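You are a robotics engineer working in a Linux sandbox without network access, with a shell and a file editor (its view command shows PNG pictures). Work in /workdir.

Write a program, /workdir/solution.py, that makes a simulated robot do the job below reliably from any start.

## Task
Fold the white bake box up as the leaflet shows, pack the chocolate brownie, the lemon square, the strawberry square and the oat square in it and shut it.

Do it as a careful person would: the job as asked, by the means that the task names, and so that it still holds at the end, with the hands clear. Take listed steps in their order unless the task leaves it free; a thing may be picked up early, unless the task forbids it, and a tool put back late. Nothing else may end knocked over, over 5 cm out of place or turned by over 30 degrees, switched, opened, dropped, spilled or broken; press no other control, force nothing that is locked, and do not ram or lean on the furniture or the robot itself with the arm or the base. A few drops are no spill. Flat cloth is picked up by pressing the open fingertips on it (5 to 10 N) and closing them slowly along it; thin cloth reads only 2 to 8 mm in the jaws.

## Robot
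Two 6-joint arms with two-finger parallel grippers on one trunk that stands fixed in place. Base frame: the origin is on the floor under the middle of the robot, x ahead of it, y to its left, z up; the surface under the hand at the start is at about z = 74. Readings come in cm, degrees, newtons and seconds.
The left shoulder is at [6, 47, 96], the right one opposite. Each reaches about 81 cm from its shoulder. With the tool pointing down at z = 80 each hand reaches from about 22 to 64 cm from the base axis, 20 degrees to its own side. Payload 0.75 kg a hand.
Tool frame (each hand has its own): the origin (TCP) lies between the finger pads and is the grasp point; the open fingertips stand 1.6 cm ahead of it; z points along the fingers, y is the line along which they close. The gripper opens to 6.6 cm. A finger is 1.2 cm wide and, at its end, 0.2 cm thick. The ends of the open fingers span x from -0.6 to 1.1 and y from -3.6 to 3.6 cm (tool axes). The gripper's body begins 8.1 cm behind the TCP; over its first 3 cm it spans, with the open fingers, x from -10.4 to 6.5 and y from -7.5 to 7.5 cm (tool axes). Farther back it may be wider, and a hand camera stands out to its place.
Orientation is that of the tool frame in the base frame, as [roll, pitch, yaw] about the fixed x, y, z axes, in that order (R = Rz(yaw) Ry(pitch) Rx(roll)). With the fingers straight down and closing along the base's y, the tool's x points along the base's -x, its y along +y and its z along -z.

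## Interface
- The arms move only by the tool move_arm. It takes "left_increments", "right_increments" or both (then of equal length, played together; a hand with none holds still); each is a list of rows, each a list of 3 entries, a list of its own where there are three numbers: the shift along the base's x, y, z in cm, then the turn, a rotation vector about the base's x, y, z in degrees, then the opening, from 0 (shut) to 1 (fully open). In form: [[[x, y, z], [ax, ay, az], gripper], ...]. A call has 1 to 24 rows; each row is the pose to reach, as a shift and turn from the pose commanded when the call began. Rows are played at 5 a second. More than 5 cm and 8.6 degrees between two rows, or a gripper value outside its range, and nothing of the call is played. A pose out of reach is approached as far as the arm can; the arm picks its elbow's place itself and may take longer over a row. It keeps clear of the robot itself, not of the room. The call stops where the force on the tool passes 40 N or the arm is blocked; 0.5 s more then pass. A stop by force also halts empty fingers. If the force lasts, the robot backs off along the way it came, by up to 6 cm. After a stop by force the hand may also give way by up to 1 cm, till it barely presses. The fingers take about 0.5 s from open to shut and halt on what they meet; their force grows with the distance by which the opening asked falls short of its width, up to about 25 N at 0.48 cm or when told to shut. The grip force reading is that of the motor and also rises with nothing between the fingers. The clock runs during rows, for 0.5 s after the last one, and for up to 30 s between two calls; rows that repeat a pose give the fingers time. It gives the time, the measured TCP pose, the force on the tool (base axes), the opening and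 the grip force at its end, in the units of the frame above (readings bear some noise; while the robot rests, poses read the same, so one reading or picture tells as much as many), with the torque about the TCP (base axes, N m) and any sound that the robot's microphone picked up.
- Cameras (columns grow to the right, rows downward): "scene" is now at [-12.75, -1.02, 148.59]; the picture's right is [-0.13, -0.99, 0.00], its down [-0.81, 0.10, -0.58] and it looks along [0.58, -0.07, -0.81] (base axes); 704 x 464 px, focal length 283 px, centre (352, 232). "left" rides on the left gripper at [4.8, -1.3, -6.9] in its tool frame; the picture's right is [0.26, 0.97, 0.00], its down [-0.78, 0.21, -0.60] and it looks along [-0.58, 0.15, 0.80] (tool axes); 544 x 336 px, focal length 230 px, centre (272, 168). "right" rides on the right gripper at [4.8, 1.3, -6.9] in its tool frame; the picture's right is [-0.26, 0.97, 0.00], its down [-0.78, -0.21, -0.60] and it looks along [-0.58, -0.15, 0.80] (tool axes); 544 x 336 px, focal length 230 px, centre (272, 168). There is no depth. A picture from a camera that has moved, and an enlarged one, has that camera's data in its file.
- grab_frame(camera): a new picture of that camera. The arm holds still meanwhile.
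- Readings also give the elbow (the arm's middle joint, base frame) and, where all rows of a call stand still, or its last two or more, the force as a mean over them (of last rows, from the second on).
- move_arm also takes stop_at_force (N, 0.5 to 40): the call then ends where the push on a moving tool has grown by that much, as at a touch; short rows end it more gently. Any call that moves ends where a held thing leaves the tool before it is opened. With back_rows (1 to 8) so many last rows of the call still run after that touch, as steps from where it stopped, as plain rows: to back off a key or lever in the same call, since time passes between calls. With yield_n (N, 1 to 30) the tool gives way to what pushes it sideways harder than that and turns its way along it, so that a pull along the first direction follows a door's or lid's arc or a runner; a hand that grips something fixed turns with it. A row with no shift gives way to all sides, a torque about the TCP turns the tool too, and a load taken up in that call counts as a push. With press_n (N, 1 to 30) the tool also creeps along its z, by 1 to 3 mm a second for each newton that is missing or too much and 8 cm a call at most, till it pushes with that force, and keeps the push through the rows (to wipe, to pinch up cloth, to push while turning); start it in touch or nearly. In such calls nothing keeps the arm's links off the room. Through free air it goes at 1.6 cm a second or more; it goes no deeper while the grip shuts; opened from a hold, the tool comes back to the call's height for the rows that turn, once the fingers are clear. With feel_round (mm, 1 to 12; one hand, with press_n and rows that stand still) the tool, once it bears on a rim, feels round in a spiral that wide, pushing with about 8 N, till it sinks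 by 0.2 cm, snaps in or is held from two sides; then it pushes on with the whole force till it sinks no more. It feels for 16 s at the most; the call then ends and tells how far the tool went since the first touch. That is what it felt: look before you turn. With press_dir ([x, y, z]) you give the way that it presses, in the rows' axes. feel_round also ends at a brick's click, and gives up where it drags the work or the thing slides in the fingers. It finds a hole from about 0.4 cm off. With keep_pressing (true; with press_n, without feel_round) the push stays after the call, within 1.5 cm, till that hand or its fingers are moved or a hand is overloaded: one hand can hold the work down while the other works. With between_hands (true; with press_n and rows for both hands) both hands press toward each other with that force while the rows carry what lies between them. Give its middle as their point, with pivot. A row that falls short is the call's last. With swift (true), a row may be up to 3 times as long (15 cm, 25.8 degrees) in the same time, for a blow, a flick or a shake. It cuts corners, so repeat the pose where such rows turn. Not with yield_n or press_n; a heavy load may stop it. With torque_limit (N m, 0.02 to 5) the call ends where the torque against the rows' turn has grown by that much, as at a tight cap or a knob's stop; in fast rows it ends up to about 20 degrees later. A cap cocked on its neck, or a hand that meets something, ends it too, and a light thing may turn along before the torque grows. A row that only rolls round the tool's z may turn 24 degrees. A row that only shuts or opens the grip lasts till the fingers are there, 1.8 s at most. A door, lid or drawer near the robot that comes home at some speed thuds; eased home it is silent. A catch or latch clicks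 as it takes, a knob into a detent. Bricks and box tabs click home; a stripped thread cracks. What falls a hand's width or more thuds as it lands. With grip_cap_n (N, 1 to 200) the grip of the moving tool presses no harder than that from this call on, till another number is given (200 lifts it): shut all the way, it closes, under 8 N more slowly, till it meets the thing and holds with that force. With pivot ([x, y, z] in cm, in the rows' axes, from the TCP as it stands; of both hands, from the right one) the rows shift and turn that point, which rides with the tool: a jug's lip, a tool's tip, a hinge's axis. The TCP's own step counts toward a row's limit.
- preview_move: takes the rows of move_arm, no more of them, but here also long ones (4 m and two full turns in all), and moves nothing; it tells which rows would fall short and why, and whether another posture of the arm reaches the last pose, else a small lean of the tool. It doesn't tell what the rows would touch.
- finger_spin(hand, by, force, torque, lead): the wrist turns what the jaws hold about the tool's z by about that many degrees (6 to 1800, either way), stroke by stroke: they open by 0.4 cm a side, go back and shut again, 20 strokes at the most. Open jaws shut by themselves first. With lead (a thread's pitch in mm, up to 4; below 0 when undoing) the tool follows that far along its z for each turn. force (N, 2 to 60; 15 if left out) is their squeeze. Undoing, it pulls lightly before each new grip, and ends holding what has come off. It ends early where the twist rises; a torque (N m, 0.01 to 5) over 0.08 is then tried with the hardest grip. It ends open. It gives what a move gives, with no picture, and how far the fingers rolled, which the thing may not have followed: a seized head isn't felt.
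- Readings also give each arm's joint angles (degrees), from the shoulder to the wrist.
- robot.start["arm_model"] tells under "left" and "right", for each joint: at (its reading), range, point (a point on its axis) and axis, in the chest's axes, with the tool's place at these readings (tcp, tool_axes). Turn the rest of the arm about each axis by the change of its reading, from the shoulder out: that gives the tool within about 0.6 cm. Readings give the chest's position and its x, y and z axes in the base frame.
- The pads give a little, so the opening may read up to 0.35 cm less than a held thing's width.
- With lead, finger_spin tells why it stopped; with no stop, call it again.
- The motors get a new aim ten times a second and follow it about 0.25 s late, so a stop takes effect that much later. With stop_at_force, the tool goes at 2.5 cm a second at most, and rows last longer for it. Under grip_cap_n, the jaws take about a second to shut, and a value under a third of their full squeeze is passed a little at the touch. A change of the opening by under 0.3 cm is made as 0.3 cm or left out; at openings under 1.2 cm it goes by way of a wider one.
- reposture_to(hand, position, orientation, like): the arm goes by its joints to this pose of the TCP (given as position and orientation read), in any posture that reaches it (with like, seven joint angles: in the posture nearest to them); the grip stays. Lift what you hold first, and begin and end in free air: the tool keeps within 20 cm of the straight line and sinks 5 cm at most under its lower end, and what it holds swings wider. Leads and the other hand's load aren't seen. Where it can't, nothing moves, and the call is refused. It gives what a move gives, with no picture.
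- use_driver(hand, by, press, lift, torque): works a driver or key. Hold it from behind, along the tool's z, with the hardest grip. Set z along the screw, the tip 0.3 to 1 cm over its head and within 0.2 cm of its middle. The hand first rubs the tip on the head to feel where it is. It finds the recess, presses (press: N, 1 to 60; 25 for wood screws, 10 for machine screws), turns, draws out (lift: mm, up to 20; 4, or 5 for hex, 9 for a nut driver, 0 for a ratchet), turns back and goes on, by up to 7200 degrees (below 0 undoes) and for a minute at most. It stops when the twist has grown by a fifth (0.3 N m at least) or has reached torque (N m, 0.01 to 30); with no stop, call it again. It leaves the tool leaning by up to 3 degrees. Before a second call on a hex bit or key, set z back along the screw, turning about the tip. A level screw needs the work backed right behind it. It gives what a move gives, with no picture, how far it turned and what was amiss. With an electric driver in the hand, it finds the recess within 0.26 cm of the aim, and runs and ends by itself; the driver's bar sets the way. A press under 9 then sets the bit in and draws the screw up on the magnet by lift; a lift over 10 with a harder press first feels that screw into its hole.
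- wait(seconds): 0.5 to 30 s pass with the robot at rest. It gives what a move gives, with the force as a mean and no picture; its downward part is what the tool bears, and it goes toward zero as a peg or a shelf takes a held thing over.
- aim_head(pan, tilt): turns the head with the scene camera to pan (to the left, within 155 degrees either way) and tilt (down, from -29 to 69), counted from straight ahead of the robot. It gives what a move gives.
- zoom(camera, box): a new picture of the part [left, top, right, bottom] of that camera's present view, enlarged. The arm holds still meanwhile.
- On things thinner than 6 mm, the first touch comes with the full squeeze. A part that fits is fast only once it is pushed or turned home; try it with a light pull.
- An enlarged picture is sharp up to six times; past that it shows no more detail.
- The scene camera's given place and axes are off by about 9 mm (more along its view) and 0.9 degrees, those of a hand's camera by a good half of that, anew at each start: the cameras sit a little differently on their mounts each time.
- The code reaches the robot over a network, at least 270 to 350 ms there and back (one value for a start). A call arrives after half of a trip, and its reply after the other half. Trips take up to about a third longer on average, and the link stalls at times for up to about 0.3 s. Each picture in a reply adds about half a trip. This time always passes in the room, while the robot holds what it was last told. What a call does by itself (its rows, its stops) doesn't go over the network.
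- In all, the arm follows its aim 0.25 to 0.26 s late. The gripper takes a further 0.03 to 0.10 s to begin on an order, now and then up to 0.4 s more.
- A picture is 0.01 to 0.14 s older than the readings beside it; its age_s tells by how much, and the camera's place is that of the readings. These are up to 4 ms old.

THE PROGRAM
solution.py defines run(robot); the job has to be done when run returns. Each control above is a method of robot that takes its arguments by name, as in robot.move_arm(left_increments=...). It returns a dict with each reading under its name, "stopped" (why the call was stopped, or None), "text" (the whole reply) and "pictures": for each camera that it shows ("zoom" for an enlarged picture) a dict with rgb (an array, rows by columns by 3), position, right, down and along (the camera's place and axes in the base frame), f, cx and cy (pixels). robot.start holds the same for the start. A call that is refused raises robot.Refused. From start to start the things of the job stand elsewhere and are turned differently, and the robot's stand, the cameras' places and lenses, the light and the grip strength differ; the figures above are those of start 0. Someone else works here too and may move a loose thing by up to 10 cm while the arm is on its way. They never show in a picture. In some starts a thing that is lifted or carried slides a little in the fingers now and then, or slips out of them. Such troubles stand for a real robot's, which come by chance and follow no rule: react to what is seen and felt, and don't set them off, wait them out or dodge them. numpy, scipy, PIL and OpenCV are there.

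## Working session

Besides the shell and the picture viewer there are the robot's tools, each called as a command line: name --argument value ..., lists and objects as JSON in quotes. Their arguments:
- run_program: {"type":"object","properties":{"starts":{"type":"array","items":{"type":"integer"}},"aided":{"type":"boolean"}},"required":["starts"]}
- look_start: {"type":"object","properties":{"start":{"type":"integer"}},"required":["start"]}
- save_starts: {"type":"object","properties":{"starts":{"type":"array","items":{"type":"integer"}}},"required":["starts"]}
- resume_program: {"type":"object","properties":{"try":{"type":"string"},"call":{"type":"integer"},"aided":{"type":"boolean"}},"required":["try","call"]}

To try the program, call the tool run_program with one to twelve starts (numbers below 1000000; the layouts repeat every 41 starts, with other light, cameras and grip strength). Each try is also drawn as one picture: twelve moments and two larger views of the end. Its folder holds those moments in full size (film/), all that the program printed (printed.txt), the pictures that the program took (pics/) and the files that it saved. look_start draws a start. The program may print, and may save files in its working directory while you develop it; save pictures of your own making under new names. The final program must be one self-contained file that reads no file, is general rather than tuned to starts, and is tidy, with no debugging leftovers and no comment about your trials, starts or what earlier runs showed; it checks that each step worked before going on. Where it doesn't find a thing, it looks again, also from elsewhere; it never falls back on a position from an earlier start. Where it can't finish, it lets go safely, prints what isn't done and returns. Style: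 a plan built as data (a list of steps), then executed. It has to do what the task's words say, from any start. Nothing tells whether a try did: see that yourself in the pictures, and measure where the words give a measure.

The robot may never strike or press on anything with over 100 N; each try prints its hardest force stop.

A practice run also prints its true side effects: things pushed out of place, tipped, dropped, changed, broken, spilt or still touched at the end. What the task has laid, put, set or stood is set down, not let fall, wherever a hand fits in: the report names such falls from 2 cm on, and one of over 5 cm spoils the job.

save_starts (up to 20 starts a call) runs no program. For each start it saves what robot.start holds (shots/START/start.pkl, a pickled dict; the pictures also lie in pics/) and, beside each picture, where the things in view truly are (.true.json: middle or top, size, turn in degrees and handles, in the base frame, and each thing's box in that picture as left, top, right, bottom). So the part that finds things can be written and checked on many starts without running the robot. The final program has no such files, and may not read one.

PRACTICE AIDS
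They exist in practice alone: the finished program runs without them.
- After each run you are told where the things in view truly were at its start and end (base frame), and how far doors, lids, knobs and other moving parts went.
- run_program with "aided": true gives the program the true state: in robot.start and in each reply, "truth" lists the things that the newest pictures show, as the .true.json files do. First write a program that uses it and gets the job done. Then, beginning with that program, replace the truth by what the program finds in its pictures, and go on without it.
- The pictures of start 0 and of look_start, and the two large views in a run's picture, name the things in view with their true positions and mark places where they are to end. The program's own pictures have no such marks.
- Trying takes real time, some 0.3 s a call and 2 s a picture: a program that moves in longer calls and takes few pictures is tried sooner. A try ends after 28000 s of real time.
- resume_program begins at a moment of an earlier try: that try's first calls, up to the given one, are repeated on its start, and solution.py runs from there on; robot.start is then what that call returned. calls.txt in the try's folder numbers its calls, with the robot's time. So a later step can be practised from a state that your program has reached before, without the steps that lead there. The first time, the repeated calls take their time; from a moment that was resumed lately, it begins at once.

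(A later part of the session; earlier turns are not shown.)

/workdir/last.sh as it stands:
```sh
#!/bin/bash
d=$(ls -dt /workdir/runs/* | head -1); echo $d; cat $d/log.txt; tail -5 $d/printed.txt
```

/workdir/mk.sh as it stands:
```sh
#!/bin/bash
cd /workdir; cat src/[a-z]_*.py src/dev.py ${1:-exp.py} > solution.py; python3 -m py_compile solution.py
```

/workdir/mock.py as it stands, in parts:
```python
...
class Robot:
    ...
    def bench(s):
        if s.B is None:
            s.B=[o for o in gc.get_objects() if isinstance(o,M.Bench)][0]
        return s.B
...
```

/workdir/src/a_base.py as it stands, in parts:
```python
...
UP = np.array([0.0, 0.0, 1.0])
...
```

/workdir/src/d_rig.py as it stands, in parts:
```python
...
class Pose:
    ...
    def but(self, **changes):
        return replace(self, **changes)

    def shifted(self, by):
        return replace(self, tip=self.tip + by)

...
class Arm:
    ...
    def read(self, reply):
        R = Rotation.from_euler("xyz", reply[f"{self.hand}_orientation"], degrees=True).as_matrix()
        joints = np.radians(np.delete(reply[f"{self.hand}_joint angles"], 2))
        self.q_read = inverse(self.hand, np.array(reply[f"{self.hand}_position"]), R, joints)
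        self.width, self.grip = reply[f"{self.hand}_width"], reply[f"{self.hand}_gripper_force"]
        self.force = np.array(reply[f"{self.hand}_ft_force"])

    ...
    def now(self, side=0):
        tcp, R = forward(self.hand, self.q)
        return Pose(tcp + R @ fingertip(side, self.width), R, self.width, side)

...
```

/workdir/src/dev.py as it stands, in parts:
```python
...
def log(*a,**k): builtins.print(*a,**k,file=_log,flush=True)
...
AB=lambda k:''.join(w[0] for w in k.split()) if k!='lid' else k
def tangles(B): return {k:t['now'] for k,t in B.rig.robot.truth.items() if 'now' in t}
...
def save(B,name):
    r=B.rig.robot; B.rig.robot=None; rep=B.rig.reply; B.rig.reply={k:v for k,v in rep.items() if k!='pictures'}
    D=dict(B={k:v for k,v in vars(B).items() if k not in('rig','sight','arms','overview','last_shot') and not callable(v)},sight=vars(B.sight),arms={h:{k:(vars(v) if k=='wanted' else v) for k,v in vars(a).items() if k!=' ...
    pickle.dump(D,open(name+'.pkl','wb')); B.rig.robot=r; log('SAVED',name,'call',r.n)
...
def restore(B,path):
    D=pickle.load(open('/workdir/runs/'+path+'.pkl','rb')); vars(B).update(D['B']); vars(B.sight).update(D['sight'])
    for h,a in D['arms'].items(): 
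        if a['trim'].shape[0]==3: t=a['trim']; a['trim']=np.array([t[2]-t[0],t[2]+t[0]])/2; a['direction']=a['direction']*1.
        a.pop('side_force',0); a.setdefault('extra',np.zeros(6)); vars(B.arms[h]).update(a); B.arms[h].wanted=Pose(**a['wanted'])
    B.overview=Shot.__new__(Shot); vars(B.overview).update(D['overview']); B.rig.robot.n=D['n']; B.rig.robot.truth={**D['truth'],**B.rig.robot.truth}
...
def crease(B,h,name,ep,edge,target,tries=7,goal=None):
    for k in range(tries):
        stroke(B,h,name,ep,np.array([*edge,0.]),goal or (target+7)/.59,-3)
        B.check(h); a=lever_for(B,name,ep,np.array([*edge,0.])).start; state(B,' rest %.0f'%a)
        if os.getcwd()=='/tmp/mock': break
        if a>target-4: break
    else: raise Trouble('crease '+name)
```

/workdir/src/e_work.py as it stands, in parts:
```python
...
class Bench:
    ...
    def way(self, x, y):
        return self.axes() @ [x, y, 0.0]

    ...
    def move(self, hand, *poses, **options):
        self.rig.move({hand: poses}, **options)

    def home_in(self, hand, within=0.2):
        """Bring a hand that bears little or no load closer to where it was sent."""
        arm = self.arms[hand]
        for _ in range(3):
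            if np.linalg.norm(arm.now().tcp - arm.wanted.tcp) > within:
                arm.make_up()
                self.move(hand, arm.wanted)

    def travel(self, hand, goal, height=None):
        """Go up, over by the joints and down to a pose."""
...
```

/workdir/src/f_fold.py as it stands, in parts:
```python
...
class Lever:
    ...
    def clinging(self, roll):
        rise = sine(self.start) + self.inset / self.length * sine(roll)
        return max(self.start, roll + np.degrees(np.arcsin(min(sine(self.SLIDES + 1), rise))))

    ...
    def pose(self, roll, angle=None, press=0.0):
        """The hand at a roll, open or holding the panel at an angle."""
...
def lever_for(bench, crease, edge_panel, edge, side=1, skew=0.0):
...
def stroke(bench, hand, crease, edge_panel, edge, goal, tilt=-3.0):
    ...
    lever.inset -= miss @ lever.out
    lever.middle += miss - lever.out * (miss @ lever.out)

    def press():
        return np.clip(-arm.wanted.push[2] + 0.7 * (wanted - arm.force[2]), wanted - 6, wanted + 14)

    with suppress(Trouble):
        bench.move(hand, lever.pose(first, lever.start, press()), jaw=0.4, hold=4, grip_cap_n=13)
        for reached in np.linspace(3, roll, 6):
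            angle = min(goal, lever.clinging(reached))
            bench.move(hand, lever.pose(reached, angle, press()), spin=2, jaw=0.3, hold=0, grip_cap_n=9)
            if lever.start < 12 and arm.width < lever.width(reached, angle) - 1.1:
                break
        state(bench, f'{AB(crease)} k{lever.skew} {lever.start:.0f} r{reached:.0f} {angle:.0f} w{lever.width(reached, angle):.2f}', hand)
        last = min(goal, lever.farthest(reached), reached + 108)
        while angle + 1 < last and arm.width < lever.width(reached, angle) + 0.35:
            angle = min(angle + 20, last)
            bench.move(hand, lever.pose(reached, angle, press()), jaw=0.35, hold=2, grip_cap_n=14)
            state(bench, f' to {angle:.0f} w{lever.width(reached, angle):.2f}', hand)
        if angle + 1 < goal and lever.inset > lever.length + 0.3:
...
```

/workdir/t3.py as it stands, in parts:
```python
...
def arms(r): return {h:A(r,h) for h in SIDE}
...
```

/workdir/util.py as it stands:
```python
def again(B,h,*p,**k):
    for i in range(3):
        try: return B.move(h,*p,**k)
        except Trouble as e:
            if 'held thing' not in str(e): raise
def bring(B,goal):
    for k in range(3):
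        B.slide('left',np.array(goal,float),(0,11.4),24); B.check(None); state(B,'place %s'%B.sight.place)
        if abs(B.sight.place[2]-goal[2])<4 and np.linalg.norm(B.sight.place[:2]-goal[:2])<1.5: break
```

View /tmp/m.png

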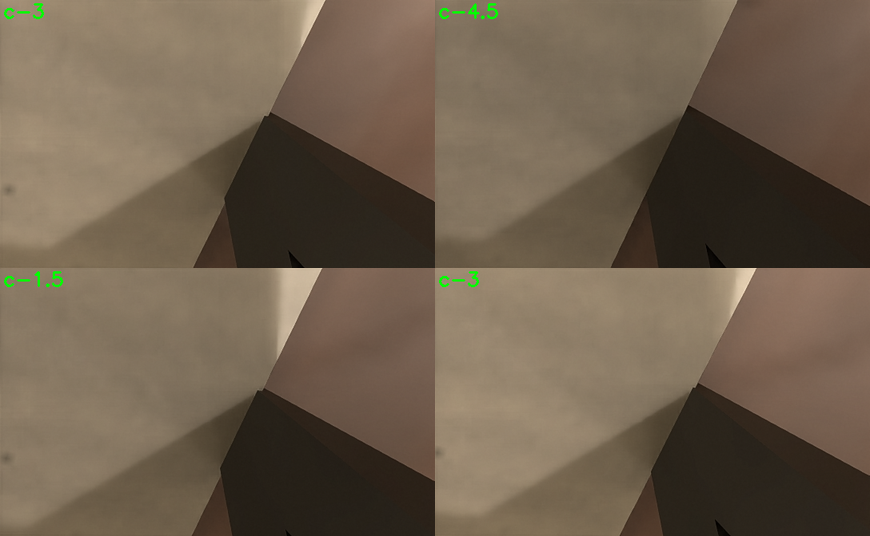

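```bash
cd /workdir && cat > main.py <<'E'
def main(B):
    restore(B,'068_start4/brought'); h='left'; arm=B.arms[h]
    W=('left lid wing',np.array([-11.8,23.2,0]))
    for (n,edge),along,cap,const,skew,side in ((W,0,5,0,0,-1),(W,0,9,1,0,-1),(W,0,15,1,0,-1),(W,3,9,0,0,-1),(W,0,9,0,8,-1),(W,0,9,0,0,1),(('lid flap',np.array([0,34.05,0])),0,9,0,0,-1),(('right lid wing',np.array([11.8,23.2,0])),0,9,0,10,-1)):
        tilt,f=-3,42
        def mk():
            L=lever_for(B,n,n,edge,side,skew); L.middle=L.middle+B.way(0,along); return L
        L=mk(); B.travel(h,L.pose(0).shifted(UP*7)); B.check(h); L=mk()
        stand=L.pose(tilt)
        B.move(h,stand.shifted(UP*1.5),stand.shifted(UP*.8),step=2,hold=2); B.home_in(h,.25)
        B.move(h,stand.shifted(UP*.1),L.pose(tilt,press=f),step=.9,hold=2)
        p=L.pose(tilt,L.start,f); gap=p.gap
        B.move(h,p,jaw=.4,hold=4,grip_cap_n=11); out='%s al%s cap%s c%s k%s s%s start %.0f zo %.2f w%.2f F%.0f:'%(AB(n),along,cap,const,skew,side,L.start,arm.now(-side).tip[2]-74,arm.width,arm.force[2])
        for r in (3,6,8,10,13,16):
            p=L.pose(r,L.clinging(r),f)
            B.move(h,p.but(gap=gap) if const else p,spin=2,jaw=.3,hold=0,grip_cap_n=cap); out+=' %.0f(%.2f,%.0f)'%(tangles(B).get(n,-1),arm.width,arm.grip)
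        log(out)
        B.move(h,L.pose(2,press=6),L.pose(2).shifted(UP*.8),L.pose(0).shifted(UP*7),jaw=.6)
E
cat util.py main.py > exp.py; ./mk.sh; python3 mock.py 4 2>&1 | tail -1
```

```text
mock ok; limit rows 0 [] []
```

resume_program --try "068_start4" --call 420 --aided true

```text
start 4: the program ran to its end; ended at 1136 s after 97 calls; force stops 0; side effects: none; picture: runs/069_start4/film.png
truly, at the start (base frame, cm): white bake box middle [34.0, 7.1, 74.1], turned -34.0 degrees; chocolate brownie middle [54.0, -15.1, 76.2], turned -172.0 degrees; white bake box inside top [34.1, 7.2, 74.3], turned -34.0 degrees; lemon square middle [55.6, -23.2, 76.2], turned -179.0 degrees; strawberry square middle [55.6, -31.4, 76.2], turned -173.0 degrees; oat square middle [57.1, -39.5, 76.2], turned -177.0 degrees; slate board middle [55.6, -27.3, 74.6], turned -175.0 degrees; white bake box front wall middle [27.7, -2.1, 74.1], turned to -0.0 degrees (shut 90.0, open 0.0); white bake box wall top middle [26.1, -4.4, 74.1], turned to -0.0 degrees (shut 90.0, open 0.0); white bake box left side middle [25.3, 13.1, 74.1], turned to 0.0 degrees (shut 90.0, open 0.0); white bake box right front ear middle [36.4, -8.2, 74.1], turned to -0.0 degrees (shut 90.0, open 0.0); white bake box inner wall middle [24.6, -6.7, 74.1], turned to 0.0 degrees (shut 90.0, open 0.0); white bake box right side middle [42.8, 1.1, 74.1], turned to 0.0 degrees (shut 90.0, open 0.0); white bake box back wall middle [40.3, 16.2, 74.1], turned to -0.0 degrees (shut 90.0, open 0.0); white bake box left back ear middle [31.6, 22.2, 74.1], turned to 0.0 degrees (shut 90.0, open 0.0); white bake box right back ear middle [49.0, 10.2, 74.1], turned to 0.0 degrees (shut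 90.0, open 0.0)
truly, at the end (base frame, cm): white bake box middle [39.3, 14.9, 74.2], turned -2.0 degrees; chocolate brownie middle [54.0, -15.1, 76.2], turned -172.0 degrees; white bake box inside top [39.3, 15.1, 74.3], turned -2.0 degrees; lemon square middle [55.6, -23.2, 76.2], turned -179.0 degrees; strawberry square middle [55.6, -31.4, 76.2], turned -173.0 degrees; oat square middle [57.1, -39.5, 76.2], turned -177.0 degrees; white bake box right lid wing middle [49.6, 36.7, 74.2], turned to 0.1 degrees (shut 90.0, open 0.0); white bake box lid middle [40.0, 36.6, 74.1], turned to 0.0 degrees (shut 90.0, open 0.0); white bake box lid flap middle [40.3, 46.7, 74.4], turned to 7.7 degrees (shut 90.0, open 0.0); white bake box right back ear middle [45.0, 23.0, 76.6], turned to 91.1 degrees (shut 90.0, open 0.0); white bake box back wall middle [39.6, 26.0, 74.2], turned to -0.0 degrees (shut 90.0, open 0.0); white bake box left lid wing middle [30.5, 37.2, 74.8], turned to 19.8 degrees (shut 90.0, open 0.0); white bake box left back ear middle [34.1, 23.3, 76.6], turned to 92.5 degrees (shut 90.0, open 0.0); box leaflet middle [69.8, 28.5, 87.3], turned -92.0 degrees; white bake box right side middle [47.5, 14.7, 76.6], turned to 89.1 degrees (shut 90.0, open 0.0); white bake box left side middle [31.1, 15.2, 76.6], turned to 89.1 degrees (shut 90.0, open 0.0)
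truly, parts that move: white bake box front wall turns from 90 (shut) to 0 (open) degrees: -0 at the start, -0 to 89.4 on the way, 89.4 at the end; white bake box wall top turns from 90 (shut) to 0 (open) degrees: -0 at the start, -0 to 86.5 on the way, 86.4 at the end; white bake box left side turns from 90 (shut) to 0 (open) degrees: 0 at the start, 0 to 89.1 on the way, 89.1 at the end; white bake box right front ear turns from 90 (shut) to 0 (open) degrees: -0 at the start, -0 to -0 on the way, -0 at the end; white bake box inner wall turns from 90 (shut) to 0 (open) degrees: 0 at the start, 0 to 92.7 on the way, 92.7 at the end; white bake box right side turns from 90 (shut) to 0 (open) degrees: 0 at the start, 0 to 89.1 on the way, 89.1 at the end; white bake box back wall turns from 90 (shut) to 0 (open) degrees: -0 at the start, -0.1 to -0 on the way, -0 at the end; white bake box left back ear turns from 90 (shut) to 0 (open) degrees: 0 at the start, 0 to 92.7 on the way, 92.5 at the end
```

```bash
cd /workdir && ./last.sh | cut -c1-190 | grep -v "look failed" | head -60
```

```text
/workdir/runs/069_start4
llw al0 cap5 c0 k0 s-1 start -0 zo 0.02 w5.84 F18: 8(5.68,7) 0(4.96,2) 0(4.96,0) 0(4.92,0) 0(4.88,0) 0(4.88,0)
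llw al0 cap9 c1 k0 s-1 start -0 zo -0.02 w5.80 F20: 9(5.76,8) 0(5.08,2) 0(4.80,1) 0(4.80,1) 0(4.76,0) 0(4.72,0)
llw al0 cap15 c1 k0 s-1 start -0 zo -0.04 w5.88 F19: 9(5.68,16) 13(5.64,15) 16(5.64,14) 18(5.60,13) 2(4.88,0) 2(4.84,0)
llw al3 cap9 c0 k0 s-1 start 2 zo -0.04 w5.80 F20: 11(5.76,8) 15(5.72,7) 18(5.68,6) 21(5.68,6) 25(5.60,9) 29(5.56,7)
llw al0 cap9 c0 k8 s-1 start 9 zo 0.06 w5.76 F21: 18(5.72,7) 22(5.68,6) 25(5.60,10) 28(5.60,8) 32(5.52,7) 36(5.48,8)
llw al0 cap9 c0 k0 s1 start 15 zo -0.03 w5.72 F19: 24(5.64,6) 29(5.60,9) 32(5.56,8) 35(5.52,6) 40(5.44,8) 43(5.36,5)
lf al0 cap9 c0 k0 s-1 start -1 zo -0.07 w6.12 F32: 8(5.76,8) 12(5.72,7) 14(5.72,7) 17(5.68,6) 22(5.64,9) 26(5.60,8)
rlw al0 cap9 c0 k10 s-1 start 0 zo 0.03 w6.08 F30: 8(5.96,7) 13(5.92,6) 14(5.92,6) 0(4.76,0) 0(4.72,0) 0(4.72,0)
```

```bash
cd /workdir && python3 - <<'E'
s=open('main.py').read()
a=s.index("    for (n,edge)"); b=s.index("        tilt,f=")
s=s[:a]+'''    V=('right lid wing',np.array([11.8,23.2,0]))
    for (n,edge),along,cap,const,skew,side in ((W,3,9,0,0,-1),(W,-3,9,0,0,-1),(W,0,20,2,0,-1),(V,-3,9,0,10,-1),(V,3,9,0,10,-1),(V,0,15,2,10,-1),(V,0,15,2,0,-1)):
        if tangles(B).get(n,0)>5: continue
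'''+s[b:]
s=s.replace("for r in (3,6,8,10,13,16):","for r in (3,6,8,10,13,16) if const<2 else (20,):")
s=s.replace("spin=2,jaw=.3,hold=0,grip_cap_n=cap)","spin=2 if const<2 else 4,jaw=.3,hold=0,grip_cap_n=cap)")
s=s.replace("        B.move(h,L.pose(2,press=6),L.pose(2).shifted(UP*.8),L.pose(0).shifted(UP*7),jaw=.6)","        B.move(h,L.pose(2,press=6),L.pose(2).shifted(UP*.8),L.pose(0).shifted(UP*7),jaw=.6)\n        if tangles(B).get(n,0)>1: log('  rest',tangles(B).get(n,0))")
open('main.py','w').write(s)
E
cat util.py main.py > exp.py; ./mk.sh; python3 mock.py 4 2>&1 | tail -1
```

```text
mock ok; limit rows 0 [] []
```

resume_program --try "068_start4" --call 420 --aided true

```text
start 4: the program ran to its end; ended at 1011 s after 31 calls; force stops 1, the hardest at 55 N; side effects: none; picture: runs/070_start4/film.png
truly, at the start (base frame, cm): white bake box middle [34.0, 7.1, 74.1], turned -34.0 degrees; chocolate brownie middle [54.0, -15.1, 76.2], turned -172.0 degrees; white bake box inside top [34.1, 7.2, 74.3], turned -34.0 degrees; lemon square middle [55.6, -23.2, 76.2], turned -179.0 degrees; strawberry square middle [55.6, -31.4, 76.2], turned -173.0 degrees; oat square middle [57.1, -39.5, 76.2], turned -177.0 degrees; slate board middle [55.6, -27.3, 74.6], turned -175.0 degrees; white bake box front wall middle [27.7, -2.1, 74.1], turned to -0.0 degrees (shut 90.0, open 0.0); white bake box wall top middle [26.1, -4.4, 74.1], turned to -0.0 degrees (shut 90.0, open 0.0); white bake box left side middle [25.3, 13.1, 74.1], turned to 0.0 degrees (shut 90.0, open 0.0); white bake box right front ear middle [36.4, -8.2, 74.1], turned to -0.0 degrees (shut 90.0, open 0.0); white bake box inner wall middle [24.6, -6.7, 74.1],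 turned to 0.0 degrees (shut 90.0, open 0.0); white bake box right side middle [42.8, 1.1, 74.1], turned to 0.0 degrees (shut 90.0, open 0.0); white bake box back wall middle [40.3, 16.2, 74.1], turned to -0.0 degrees (shut 90.0, open 0.0); white bake box left back ear middle [31.6, 22.2, 74.1], turned to 0.0 degrees (shut 90.0, open 0.0); white bake box right back ear middle [49.0, 10.2, 74.1], turned to 0.0 degrees (shut 90.0, open 0.0)
truly, at the end (base frame, cm): white bake box middle [38.9, 15.2, 74.2], turned -2.0 degrees; chocolate brownie middle [54.0, -15.1, 76.2], turned -172.0 degrees; white bake box inside top [38.9, 15.4, 74.3], turned -2.0 degrees; lemon square middle [55.6, -23.2, 76.2], turned -179.0 degrees; strawberry square middle [55.6, -31.4, 76.2], turned -173.0 degrees; oat square middle [57.1, -39.5, 76.2], turned -177.0 degrees; white bake box left lid wing middle [30.0, 37.5, 74.5], turned to 10.2 degrees (shut 90.0, open 0.0); white bake box lid middle [39.6, 36.9, 74.1], turned to 0.1 degrees (shut 90.0, open 0.0); white bake box lid flap middle [39.9, 47.0, 74.2], turned to 0.1 degrees (shut 90.0, open 0.0); white bake box back wall middle [39.2, 26.3, 74.2], turned to -0.1 degrees (shut 90.0, open 0.0); white bake box left back ear middle [33.7, 23.5, 76.6], turned to 92.6 degrees (shut 90.0, open 0.0); white bake box right lid wing middle [49.2, 36.9, 74.2], turned to 0.3 degrees (shut 90.0, open 0.0); white bake box right back ear middle [44.6, 23.3, 76.6], turned to 91.2 degrees (shut 90.0, open 0.0); white bake box left side middle [30.7, 15.4, 76.6], turned to 89.1 degrees (shut 90.0, open 0.0); white bake box right side middle [47.1, 14.9, 76.6], turned to 89.1 degrees (shut 90.0, open 0.0); white bake box wall top middle [38.7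, 6.8, 79.1], turned to 86.5 degrees (shut 90.0, open 0.0)
truly, parts that move: white bake box front wall turns from 90 (shut) to 0 (open) degrees: -0 at the start, -0 to 89.4 on the way, 89.4 at the end; white bake box wall top turns from 90 (shut) to 0 (open) degrees: -0 at the start, -0 to 86.5 on the way, 86.5 at the end; white bake box left side turns from 90 (shut) to 0 (open) degrees: 0 at the start, 0 to 89.1 on the way, 89.1 at the end; white bake box right front ear turns from 90 (shut) to 0 (open) degrees: -0 at the start, -0 to -0 on the way, -0 at the end; white bake box inner wall turns from 90 (shut) to 0 (open) degrees: 0 at the start, 0 to 0 on the way, 0 at the end; white bake box right side turns from 90 (shut) to 0 (open) degrees: 0 at the start, 0 to 89.1 on the way, 89.1 at the end; white bake box back wall turns from 90 (shut) to 0 (open) degrees: -0 at the start, -0.1 to -0 on the way, -0.1 at the end; white bake box left back ear turns from 90 (shut) to 0 (open) degrees: 0 at the start, 0 to 92.6 on the way, 92.6 at the end
```

```bash
cd /workdir && ./last.sh | cut -c1-190 | grep -v "look failed" | head -60
```

```text
/workdir/runs/070_start4
llw al3 cap9 c0 k0 s-1 start -0 zo 0.01 w5.76 F19: 8(5.72,9) 0(5.00,2) 0(4.96,1) 0(4.92,0) 0(4.88,0) 0(4.88,0)
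llw al-3 cap9 c0 k0 s-1 start -0 zo 0.04 w5.80 F26: 8(5.76,9) 0(4.88,2) 0(4.84,1) 0(4.80,0) 0(4.76,0) 0(4.72,0)
llw al0 cap20 c2 k0 s-1 start -0 zo -0.01 w5.80 F19: 31(5.32,14)
  !! 451 stopped in row 2 (left hand): the force on the tool passed its limit at 55 N (the readings are from after the stop); the commanded pose is now the measured one
Traceback (most recent call last): | File "solution.py", line 1196, in run | File "solution.py", line 1260, in main | File "solution.py", line 772, in move | File "solution.py", line 678, in
451 crash  box 0.2,0.2,0.1 llw=10
```

```bash
cd /workdir
python3 - <<'E'
s=open('src/f_fold.py').read()
s=s.replace('''        for reached in np.linspace(3, roll, 6):
            angle = min(goal, lever.clinging(reached))
            bench.move(hand, lever.pose(reached, angle, press()), spin=2, jaw=0.3, hold=0, grip_cap_n=9)
''','''        for reached in np.linspace(0, roll, 5)[1:]:
            angle = min(goal, lever.clinging(reached))
            bench.move(hand, lever.pose(reached, angle, press()), spin=3, jaw=0.3, hold=0,
                       grip_cap_n=18 if lever.start < 4 else 9)
''')
open('src/f_fold.py','w').write(s)
E
cat > main.py <<'E'
def main(B):
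    restore(B,'068_start4/brought'); h='left'
    for s,n in ((-1,'left'),(1,'right')):
        crease(B,h,n+' lid wing',n+' lid wing',(11.8*s,23.2),97,7,179)
    crease(B,h,'lid flap','lid flap',(0,34.05),58,4)
    save(B,'wings')
E
cat util.py main.py > exp.py; ./mk.sh; python3 mock.py 4 2>&1 | tail -1
```

```text
mock ok; limit rows 0 [] []
```

resume_program --try "068_start4" --call 420 --aided true

```text
start 4: the program ran to its end; ended at 1184 s after 107 calls; force stops 0; side effects: none; picture: runs/071_start4/film.png
truly, at the start (base frame, cm): white bake box middle [34.0, 7.1, 74.1], turned -34.0 degrees; chocolate brownie middle [54.0, -15.1, 76.2], turned -172.0 degrees; white bake box inside top [34.1, 7.2, 74.3], turned -34.0 degrees; lemon square middle [55.6, -23.2, 76.2], turned -179.0 degrees; strawberry square middle [55.6, -31.4, 76.2], turned -173.0 degrees; oat square middle [57.1, -39.5, 76.2], turned -177.0 degrees; slate board middle [55.6, -27.3, 74.6], turned -175.0 degrees; white bake box front wall middle [27.7, -2.1, 74.1], turned to -0.0 degrees (shut 90.0, open 0.0); white bake box wall top middle [26.1, -4.4, 74.1], turned to -0.0 degrees (shut 90.0, open 0.0); white bake box left side middle [25.3, 13.1, 74.1], turned to 0.0 degrees (shut 90.0, open 0.0); white bake box right front ear middle [36.4, -8.2, 74.1], turned to -0.0 degrees (shut 90.0, open 0.0); white bake box inner wall middle [24.6, -6.7, 74.1], turned to 0.0 degrees (shut 90.0, open 0.0); white bake box right side middle [42.8, 1.1, 74.1], turned to 0.0 degrees (shut 90.0, open 0.0); white bake box back wall middle [40.3, 16.2, 74.1], turned to -0.0 degrees (shut 90.0, open 0.0); white bake box left back ear middle [31.6, 22.2, 74.1], turned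 to 0.0 degrees (shut 90.0, open 0.0); white bake box right back ear middle [49.0, 10.2, 74.1], turned to 0.0 degrees (shut 90.0, open 0.0)
truly, at the end (base frame, cm): white bake box middle [44.7, 14.1, 74.2], turned -8.0 degrees; chocolate brownie middle [54.0, -15.1, 76.2], turned -172.0 degrees; white bake box inside top [44.7, 14.3, 74.3], turned -8.0 degrees; lemon square middle [55.6, -23.2, 76.2], turned -179.0 degrees; strawberry square middle [55.6, -31.4, 76.2], turned -173.0 degrees; oat square middle [57.1, -39.5, 76.2], turned -177.0 degrees; white bake box left lid wing middle [40.2, 37.0, 76.1], turned to 90.1 degrees (shut 90.0, open 0.0); white bake box lid middle [47.8, 35.6, 74.1], turned to 0.0 degrees (shut 90.0, open 0.0); white bake box lid flap middle [49.2, 45.7, 74.2], turned to 0.2 degrees (shut 90.0, open 0.0); white bake box left back ear middle [40.5, 23.0, 76.6], turned to 92.5 degrees (shut 90.0, open 0.0); white bake box back wall middle [46.3, 25.1, 74.2], turned to -0.0 degrees (shut 90.0, open 0.0); white bake box right lid wing middle [57.3, 34.6, 74.2], turned to 0.3 degrees (shut 90.0, open 0.0); white bake box right back ear middle [51.3, 21.5, 76.6], turned to 91.0 degrees (shut 90.0, open 0.0); white bake box left side middle [36.6, 15.3, 76.6], turned to 89.0 degrees (shut 90.0, open 0.0); white bake box right side middle [52.8, 13.0, 76.6], turned to 89.0 degrees (shut 90.0, open 0.0); box leaflet middle [69.8, 28.5, 87.3], turned -92.0 degrees
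truly, parts that move: white bake box front wall turns from 90 (shut) to 0 (open) degrees: -0 at the start, -0 to 89.4 on the way, 89.4 at the end; white bake box wall top turns from 90 (shut) to 0 (open) degrees: -0 at the start, -0 to 86.5 on the way, 86.4 at the end; white bake box left side turns from 90 (shut) to 0 (open) degrees: 0 at the start, 0 to 89.1 on the way, 89 at the end; white bake box right front ear turns from 90 (shut) to 0 (open) degrees: -0 at the start, -0 to -0 on the way, -0 at the end; white bake box inner wall turns from 90 (shut) to 0 (open) degrees: 0 at the start, 0 to 0 on the way, 0 at the end; white bake box right side turns from 90 (shut) to 0 (open) degrees: 0 at the start, 0 to 89.1 on the way, 89 at the end; white bake box back wall turns from 90 (shut) to 0 (open) degrees: -0 at the start, -0.1 to -0 on the way, -0 at the end; white bake box left back ear turns from 90 (shut) to 0 (open) degrees: 0 at the start, 0 to 92.6 on the way, 92.5 at the end
```

```bash
cd /workdir && ./last.sh | cut -c1-150 | grep -v "look failed" | head -60
```

```text
/workdir/runs/071_start4
429 llw k0 -0 r42 58 w5.21 tip -7.2,23.3,0.4 e -0.6,0.1,-0.6 w3.60 g0 F-13,-0,25 box 0.5,0.1,0.0 llw=17
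432  rest 17  box 0.5,0.1,-0.1 
441 llw k0 17 r42 80 w4.73 tip -6.2,23.4,0.3 e -0.3,0.1,-0.2 w4.48 g9 F-12,2,29 box 0.3,0.2,-0.1 llw=78
444  rest 38  box 0.5,0.1,0.0 llw=39
453 llw k0 38 r42 98 w4.41 tip -5.4,23.3,0.4 e -0.3,0.0,-0.2 w4.12 g0 F-13,1,22 box 0.4,0.1,-0.0 llw=93
454  to 118 w3.15 tip -5.4,23.3,0.3 e -0.3,0.0,-0.1 w3.00 g0 F-12,1,21 box 1.0,-0.2,-2.0 llw=91
455  to 138 w1.99 tip -5.4,23.3,0.4 e -0.3,0.0,-0.1 w1.76 g0 F-11,1,21 box 1.1,-0.2,-2.0 llw=109
456  to 150 w1.59 tip -5.3,23.3,0.4 e -0.2,-0.0,-0.1 w1.40 g0 F-11,1,21 box 1.2,-0.2,-2.0 llw=115
459  rest 63  box 0.5,0.1,0.4 llw=63
468 llw k0 63 r42 98 w5.36 tip -3.9,23.2,0.4 e -0.1,0.0,-0.2 w5.08 g0 F-10,0,22 box 0.3,0.2,0.4 llw=100
469  to 118 w4.10 tip -4.1,23.3,0.4 e -0.3,0.1,-0.2 w3.84 g0 F-13,1,22 box 0.5,0.1,-0.6 llw=111
470  to 138 w2.85 tip -4.1,23.3,0.4 e -0.3,0.0,-0.1 w2.68 g0 F-12,-0,18 box 0.6,0.1,-0.6 llw=128
471  to 150 w2.27 tip -4.0,23.3,0.4 e -0.2,0.0,-0.1 w2.12 g0 F-13,1,20 box 0.7,0.1,-0.6 llw=138
474  rest 76  box 0.5,0.1,-0.0 lbe=92 llw=76
483 llw k0 76 r42 98 w5.72 tip -3.5,23.2,0.4 e -0.3,0.0,-0.1 w5.64 g0 F-13,1,22 box 0.3,0.2,1.0 llw=97
484  to 118 w4.47 tip -3.5,23.3,0.4 e -0.3,0.0,-0.1 w4.36 g0 F-13,1,22 box 0.3,0.2,1.0 llw=116
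485  to 138 w3.19 tip -3.4,23.2,0.4 e -0.2,0.0,-0.1 w3.04 g0 F-12,0,19 box 0.5,0.2,-0.0 llw=135
486  to 150 w2.53 tip -3.4,23.3,0.4 e -0.1,0.0,-0.1 w2.36 g0 F-12,1,19 box 0.5,0.1,-0.0 llw=146
487  flat tip -3.3,23.2,0.3 e -0.1,0.0,-0.0 w4.20 g7 F3,1,12 box 0.7,0.1,-0.0 llw=113
491  rest 90  box 0.5,0.1,0.2 llw=90
501 llw k0 90 r42 98 w5.63 tip -3.6,23.3,0.4 e -0.3,0.0,-0.1 w5.60 g0 F-14,1,22 box 0.3,0.1,0.2 llw=96
502  to 118 w4.39 tip -3.8,23.3,0.4 e -0.3,0.0,-0.2 w4.08 g0 F-12,1,20 box 0.4,0.1,0.2 llw=116
503  to 138 w3.12 tip -3.6,23.3,0.4 e -0.2,0.0,-0.1 w2.92 g0 F-12,-0,18 box 0.9,-0.1,-0.8 llw=124
504  to 150 w2.48 tip -3.6,23.3,0.4 e -0.2,0.0,-0.1 w2.32 g0 F-12,1,19 box 0.9,-0.1,-0.8 llw=134
505  flat tip -3.3,23.3,0.3 e 0.1,0.0,-0.0 w3.92 g0 F3,-2,13 box 1.1,-0.1,-0.8 llw=90
509  rest 90  box 0.5,0.2,0.3 
519 llw k0 90 r42 98 w5.58 tip -3.7,23.3,0.4 e -0.2,0.0,-0.2 w5.32 g0 F-9,1,22 box 0.5,0.1,0.3 llw=98
520  to 118 w4.34 tip -3.7,23.3,0.4 e -0.2,0.1,-0.2 w4.08 g0 F-12,0,18 box 0.9,0.0,0.3 llw=109
521  to 138 w3.07 tip -3.6,23.2,0.4 e -0.2,0.0,-0.1 w2.88 g0 F-12,0,18 box 1.3,-0.1,-0.7 llw=118
522  to 150 w2.44 tip -3.6,23.2,0.4 e -0.2,0.0,-0.1 w2.32 g0 F-13,2,20 box 1.4,-0.1,-0.7 llw=126
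523  flat tip -3.3,23.2,0.3 e 0.2,0.0,-0.0 w3.76 g0 F4,-2,12 box 1.8,-0.2,-0.7 llw=90
527  rest 90  box 0.5,0.2,0.2 
Traceback (most recent call last): | File "solution.py", line 1197, in run | File "solution.py", line 1245, in main | File "solution.py", line 1232, i
527 crash  box 0.5,0.2,0.2 
```

```bash
cd /workdir; ls; wc -l src/*.py util.py roll.py main.py exp.py
```

```text
__pycache__
calfit.pkl
dv.py
exp.py
kin.py
last.sh
lib1.py
main.py
mk.sh
mock.py
mont.py
old
pics
roll.py
runs
shots
solution.py
src
start0
t1.py
t2.py
t3.py
t4.py
t5.py
t6.py
util.py
vis.py
  165 src/a_base.py
  104 src/b_box.py
  244 src/c_sight.py
  192 src/d_rig.py
   98 src/dev.py
  170 src/e_work.py
  259 src/f_fold.py
    9 util.py
   49 roll.py
    6 main.py
   15 exp.py
 1311 total
```

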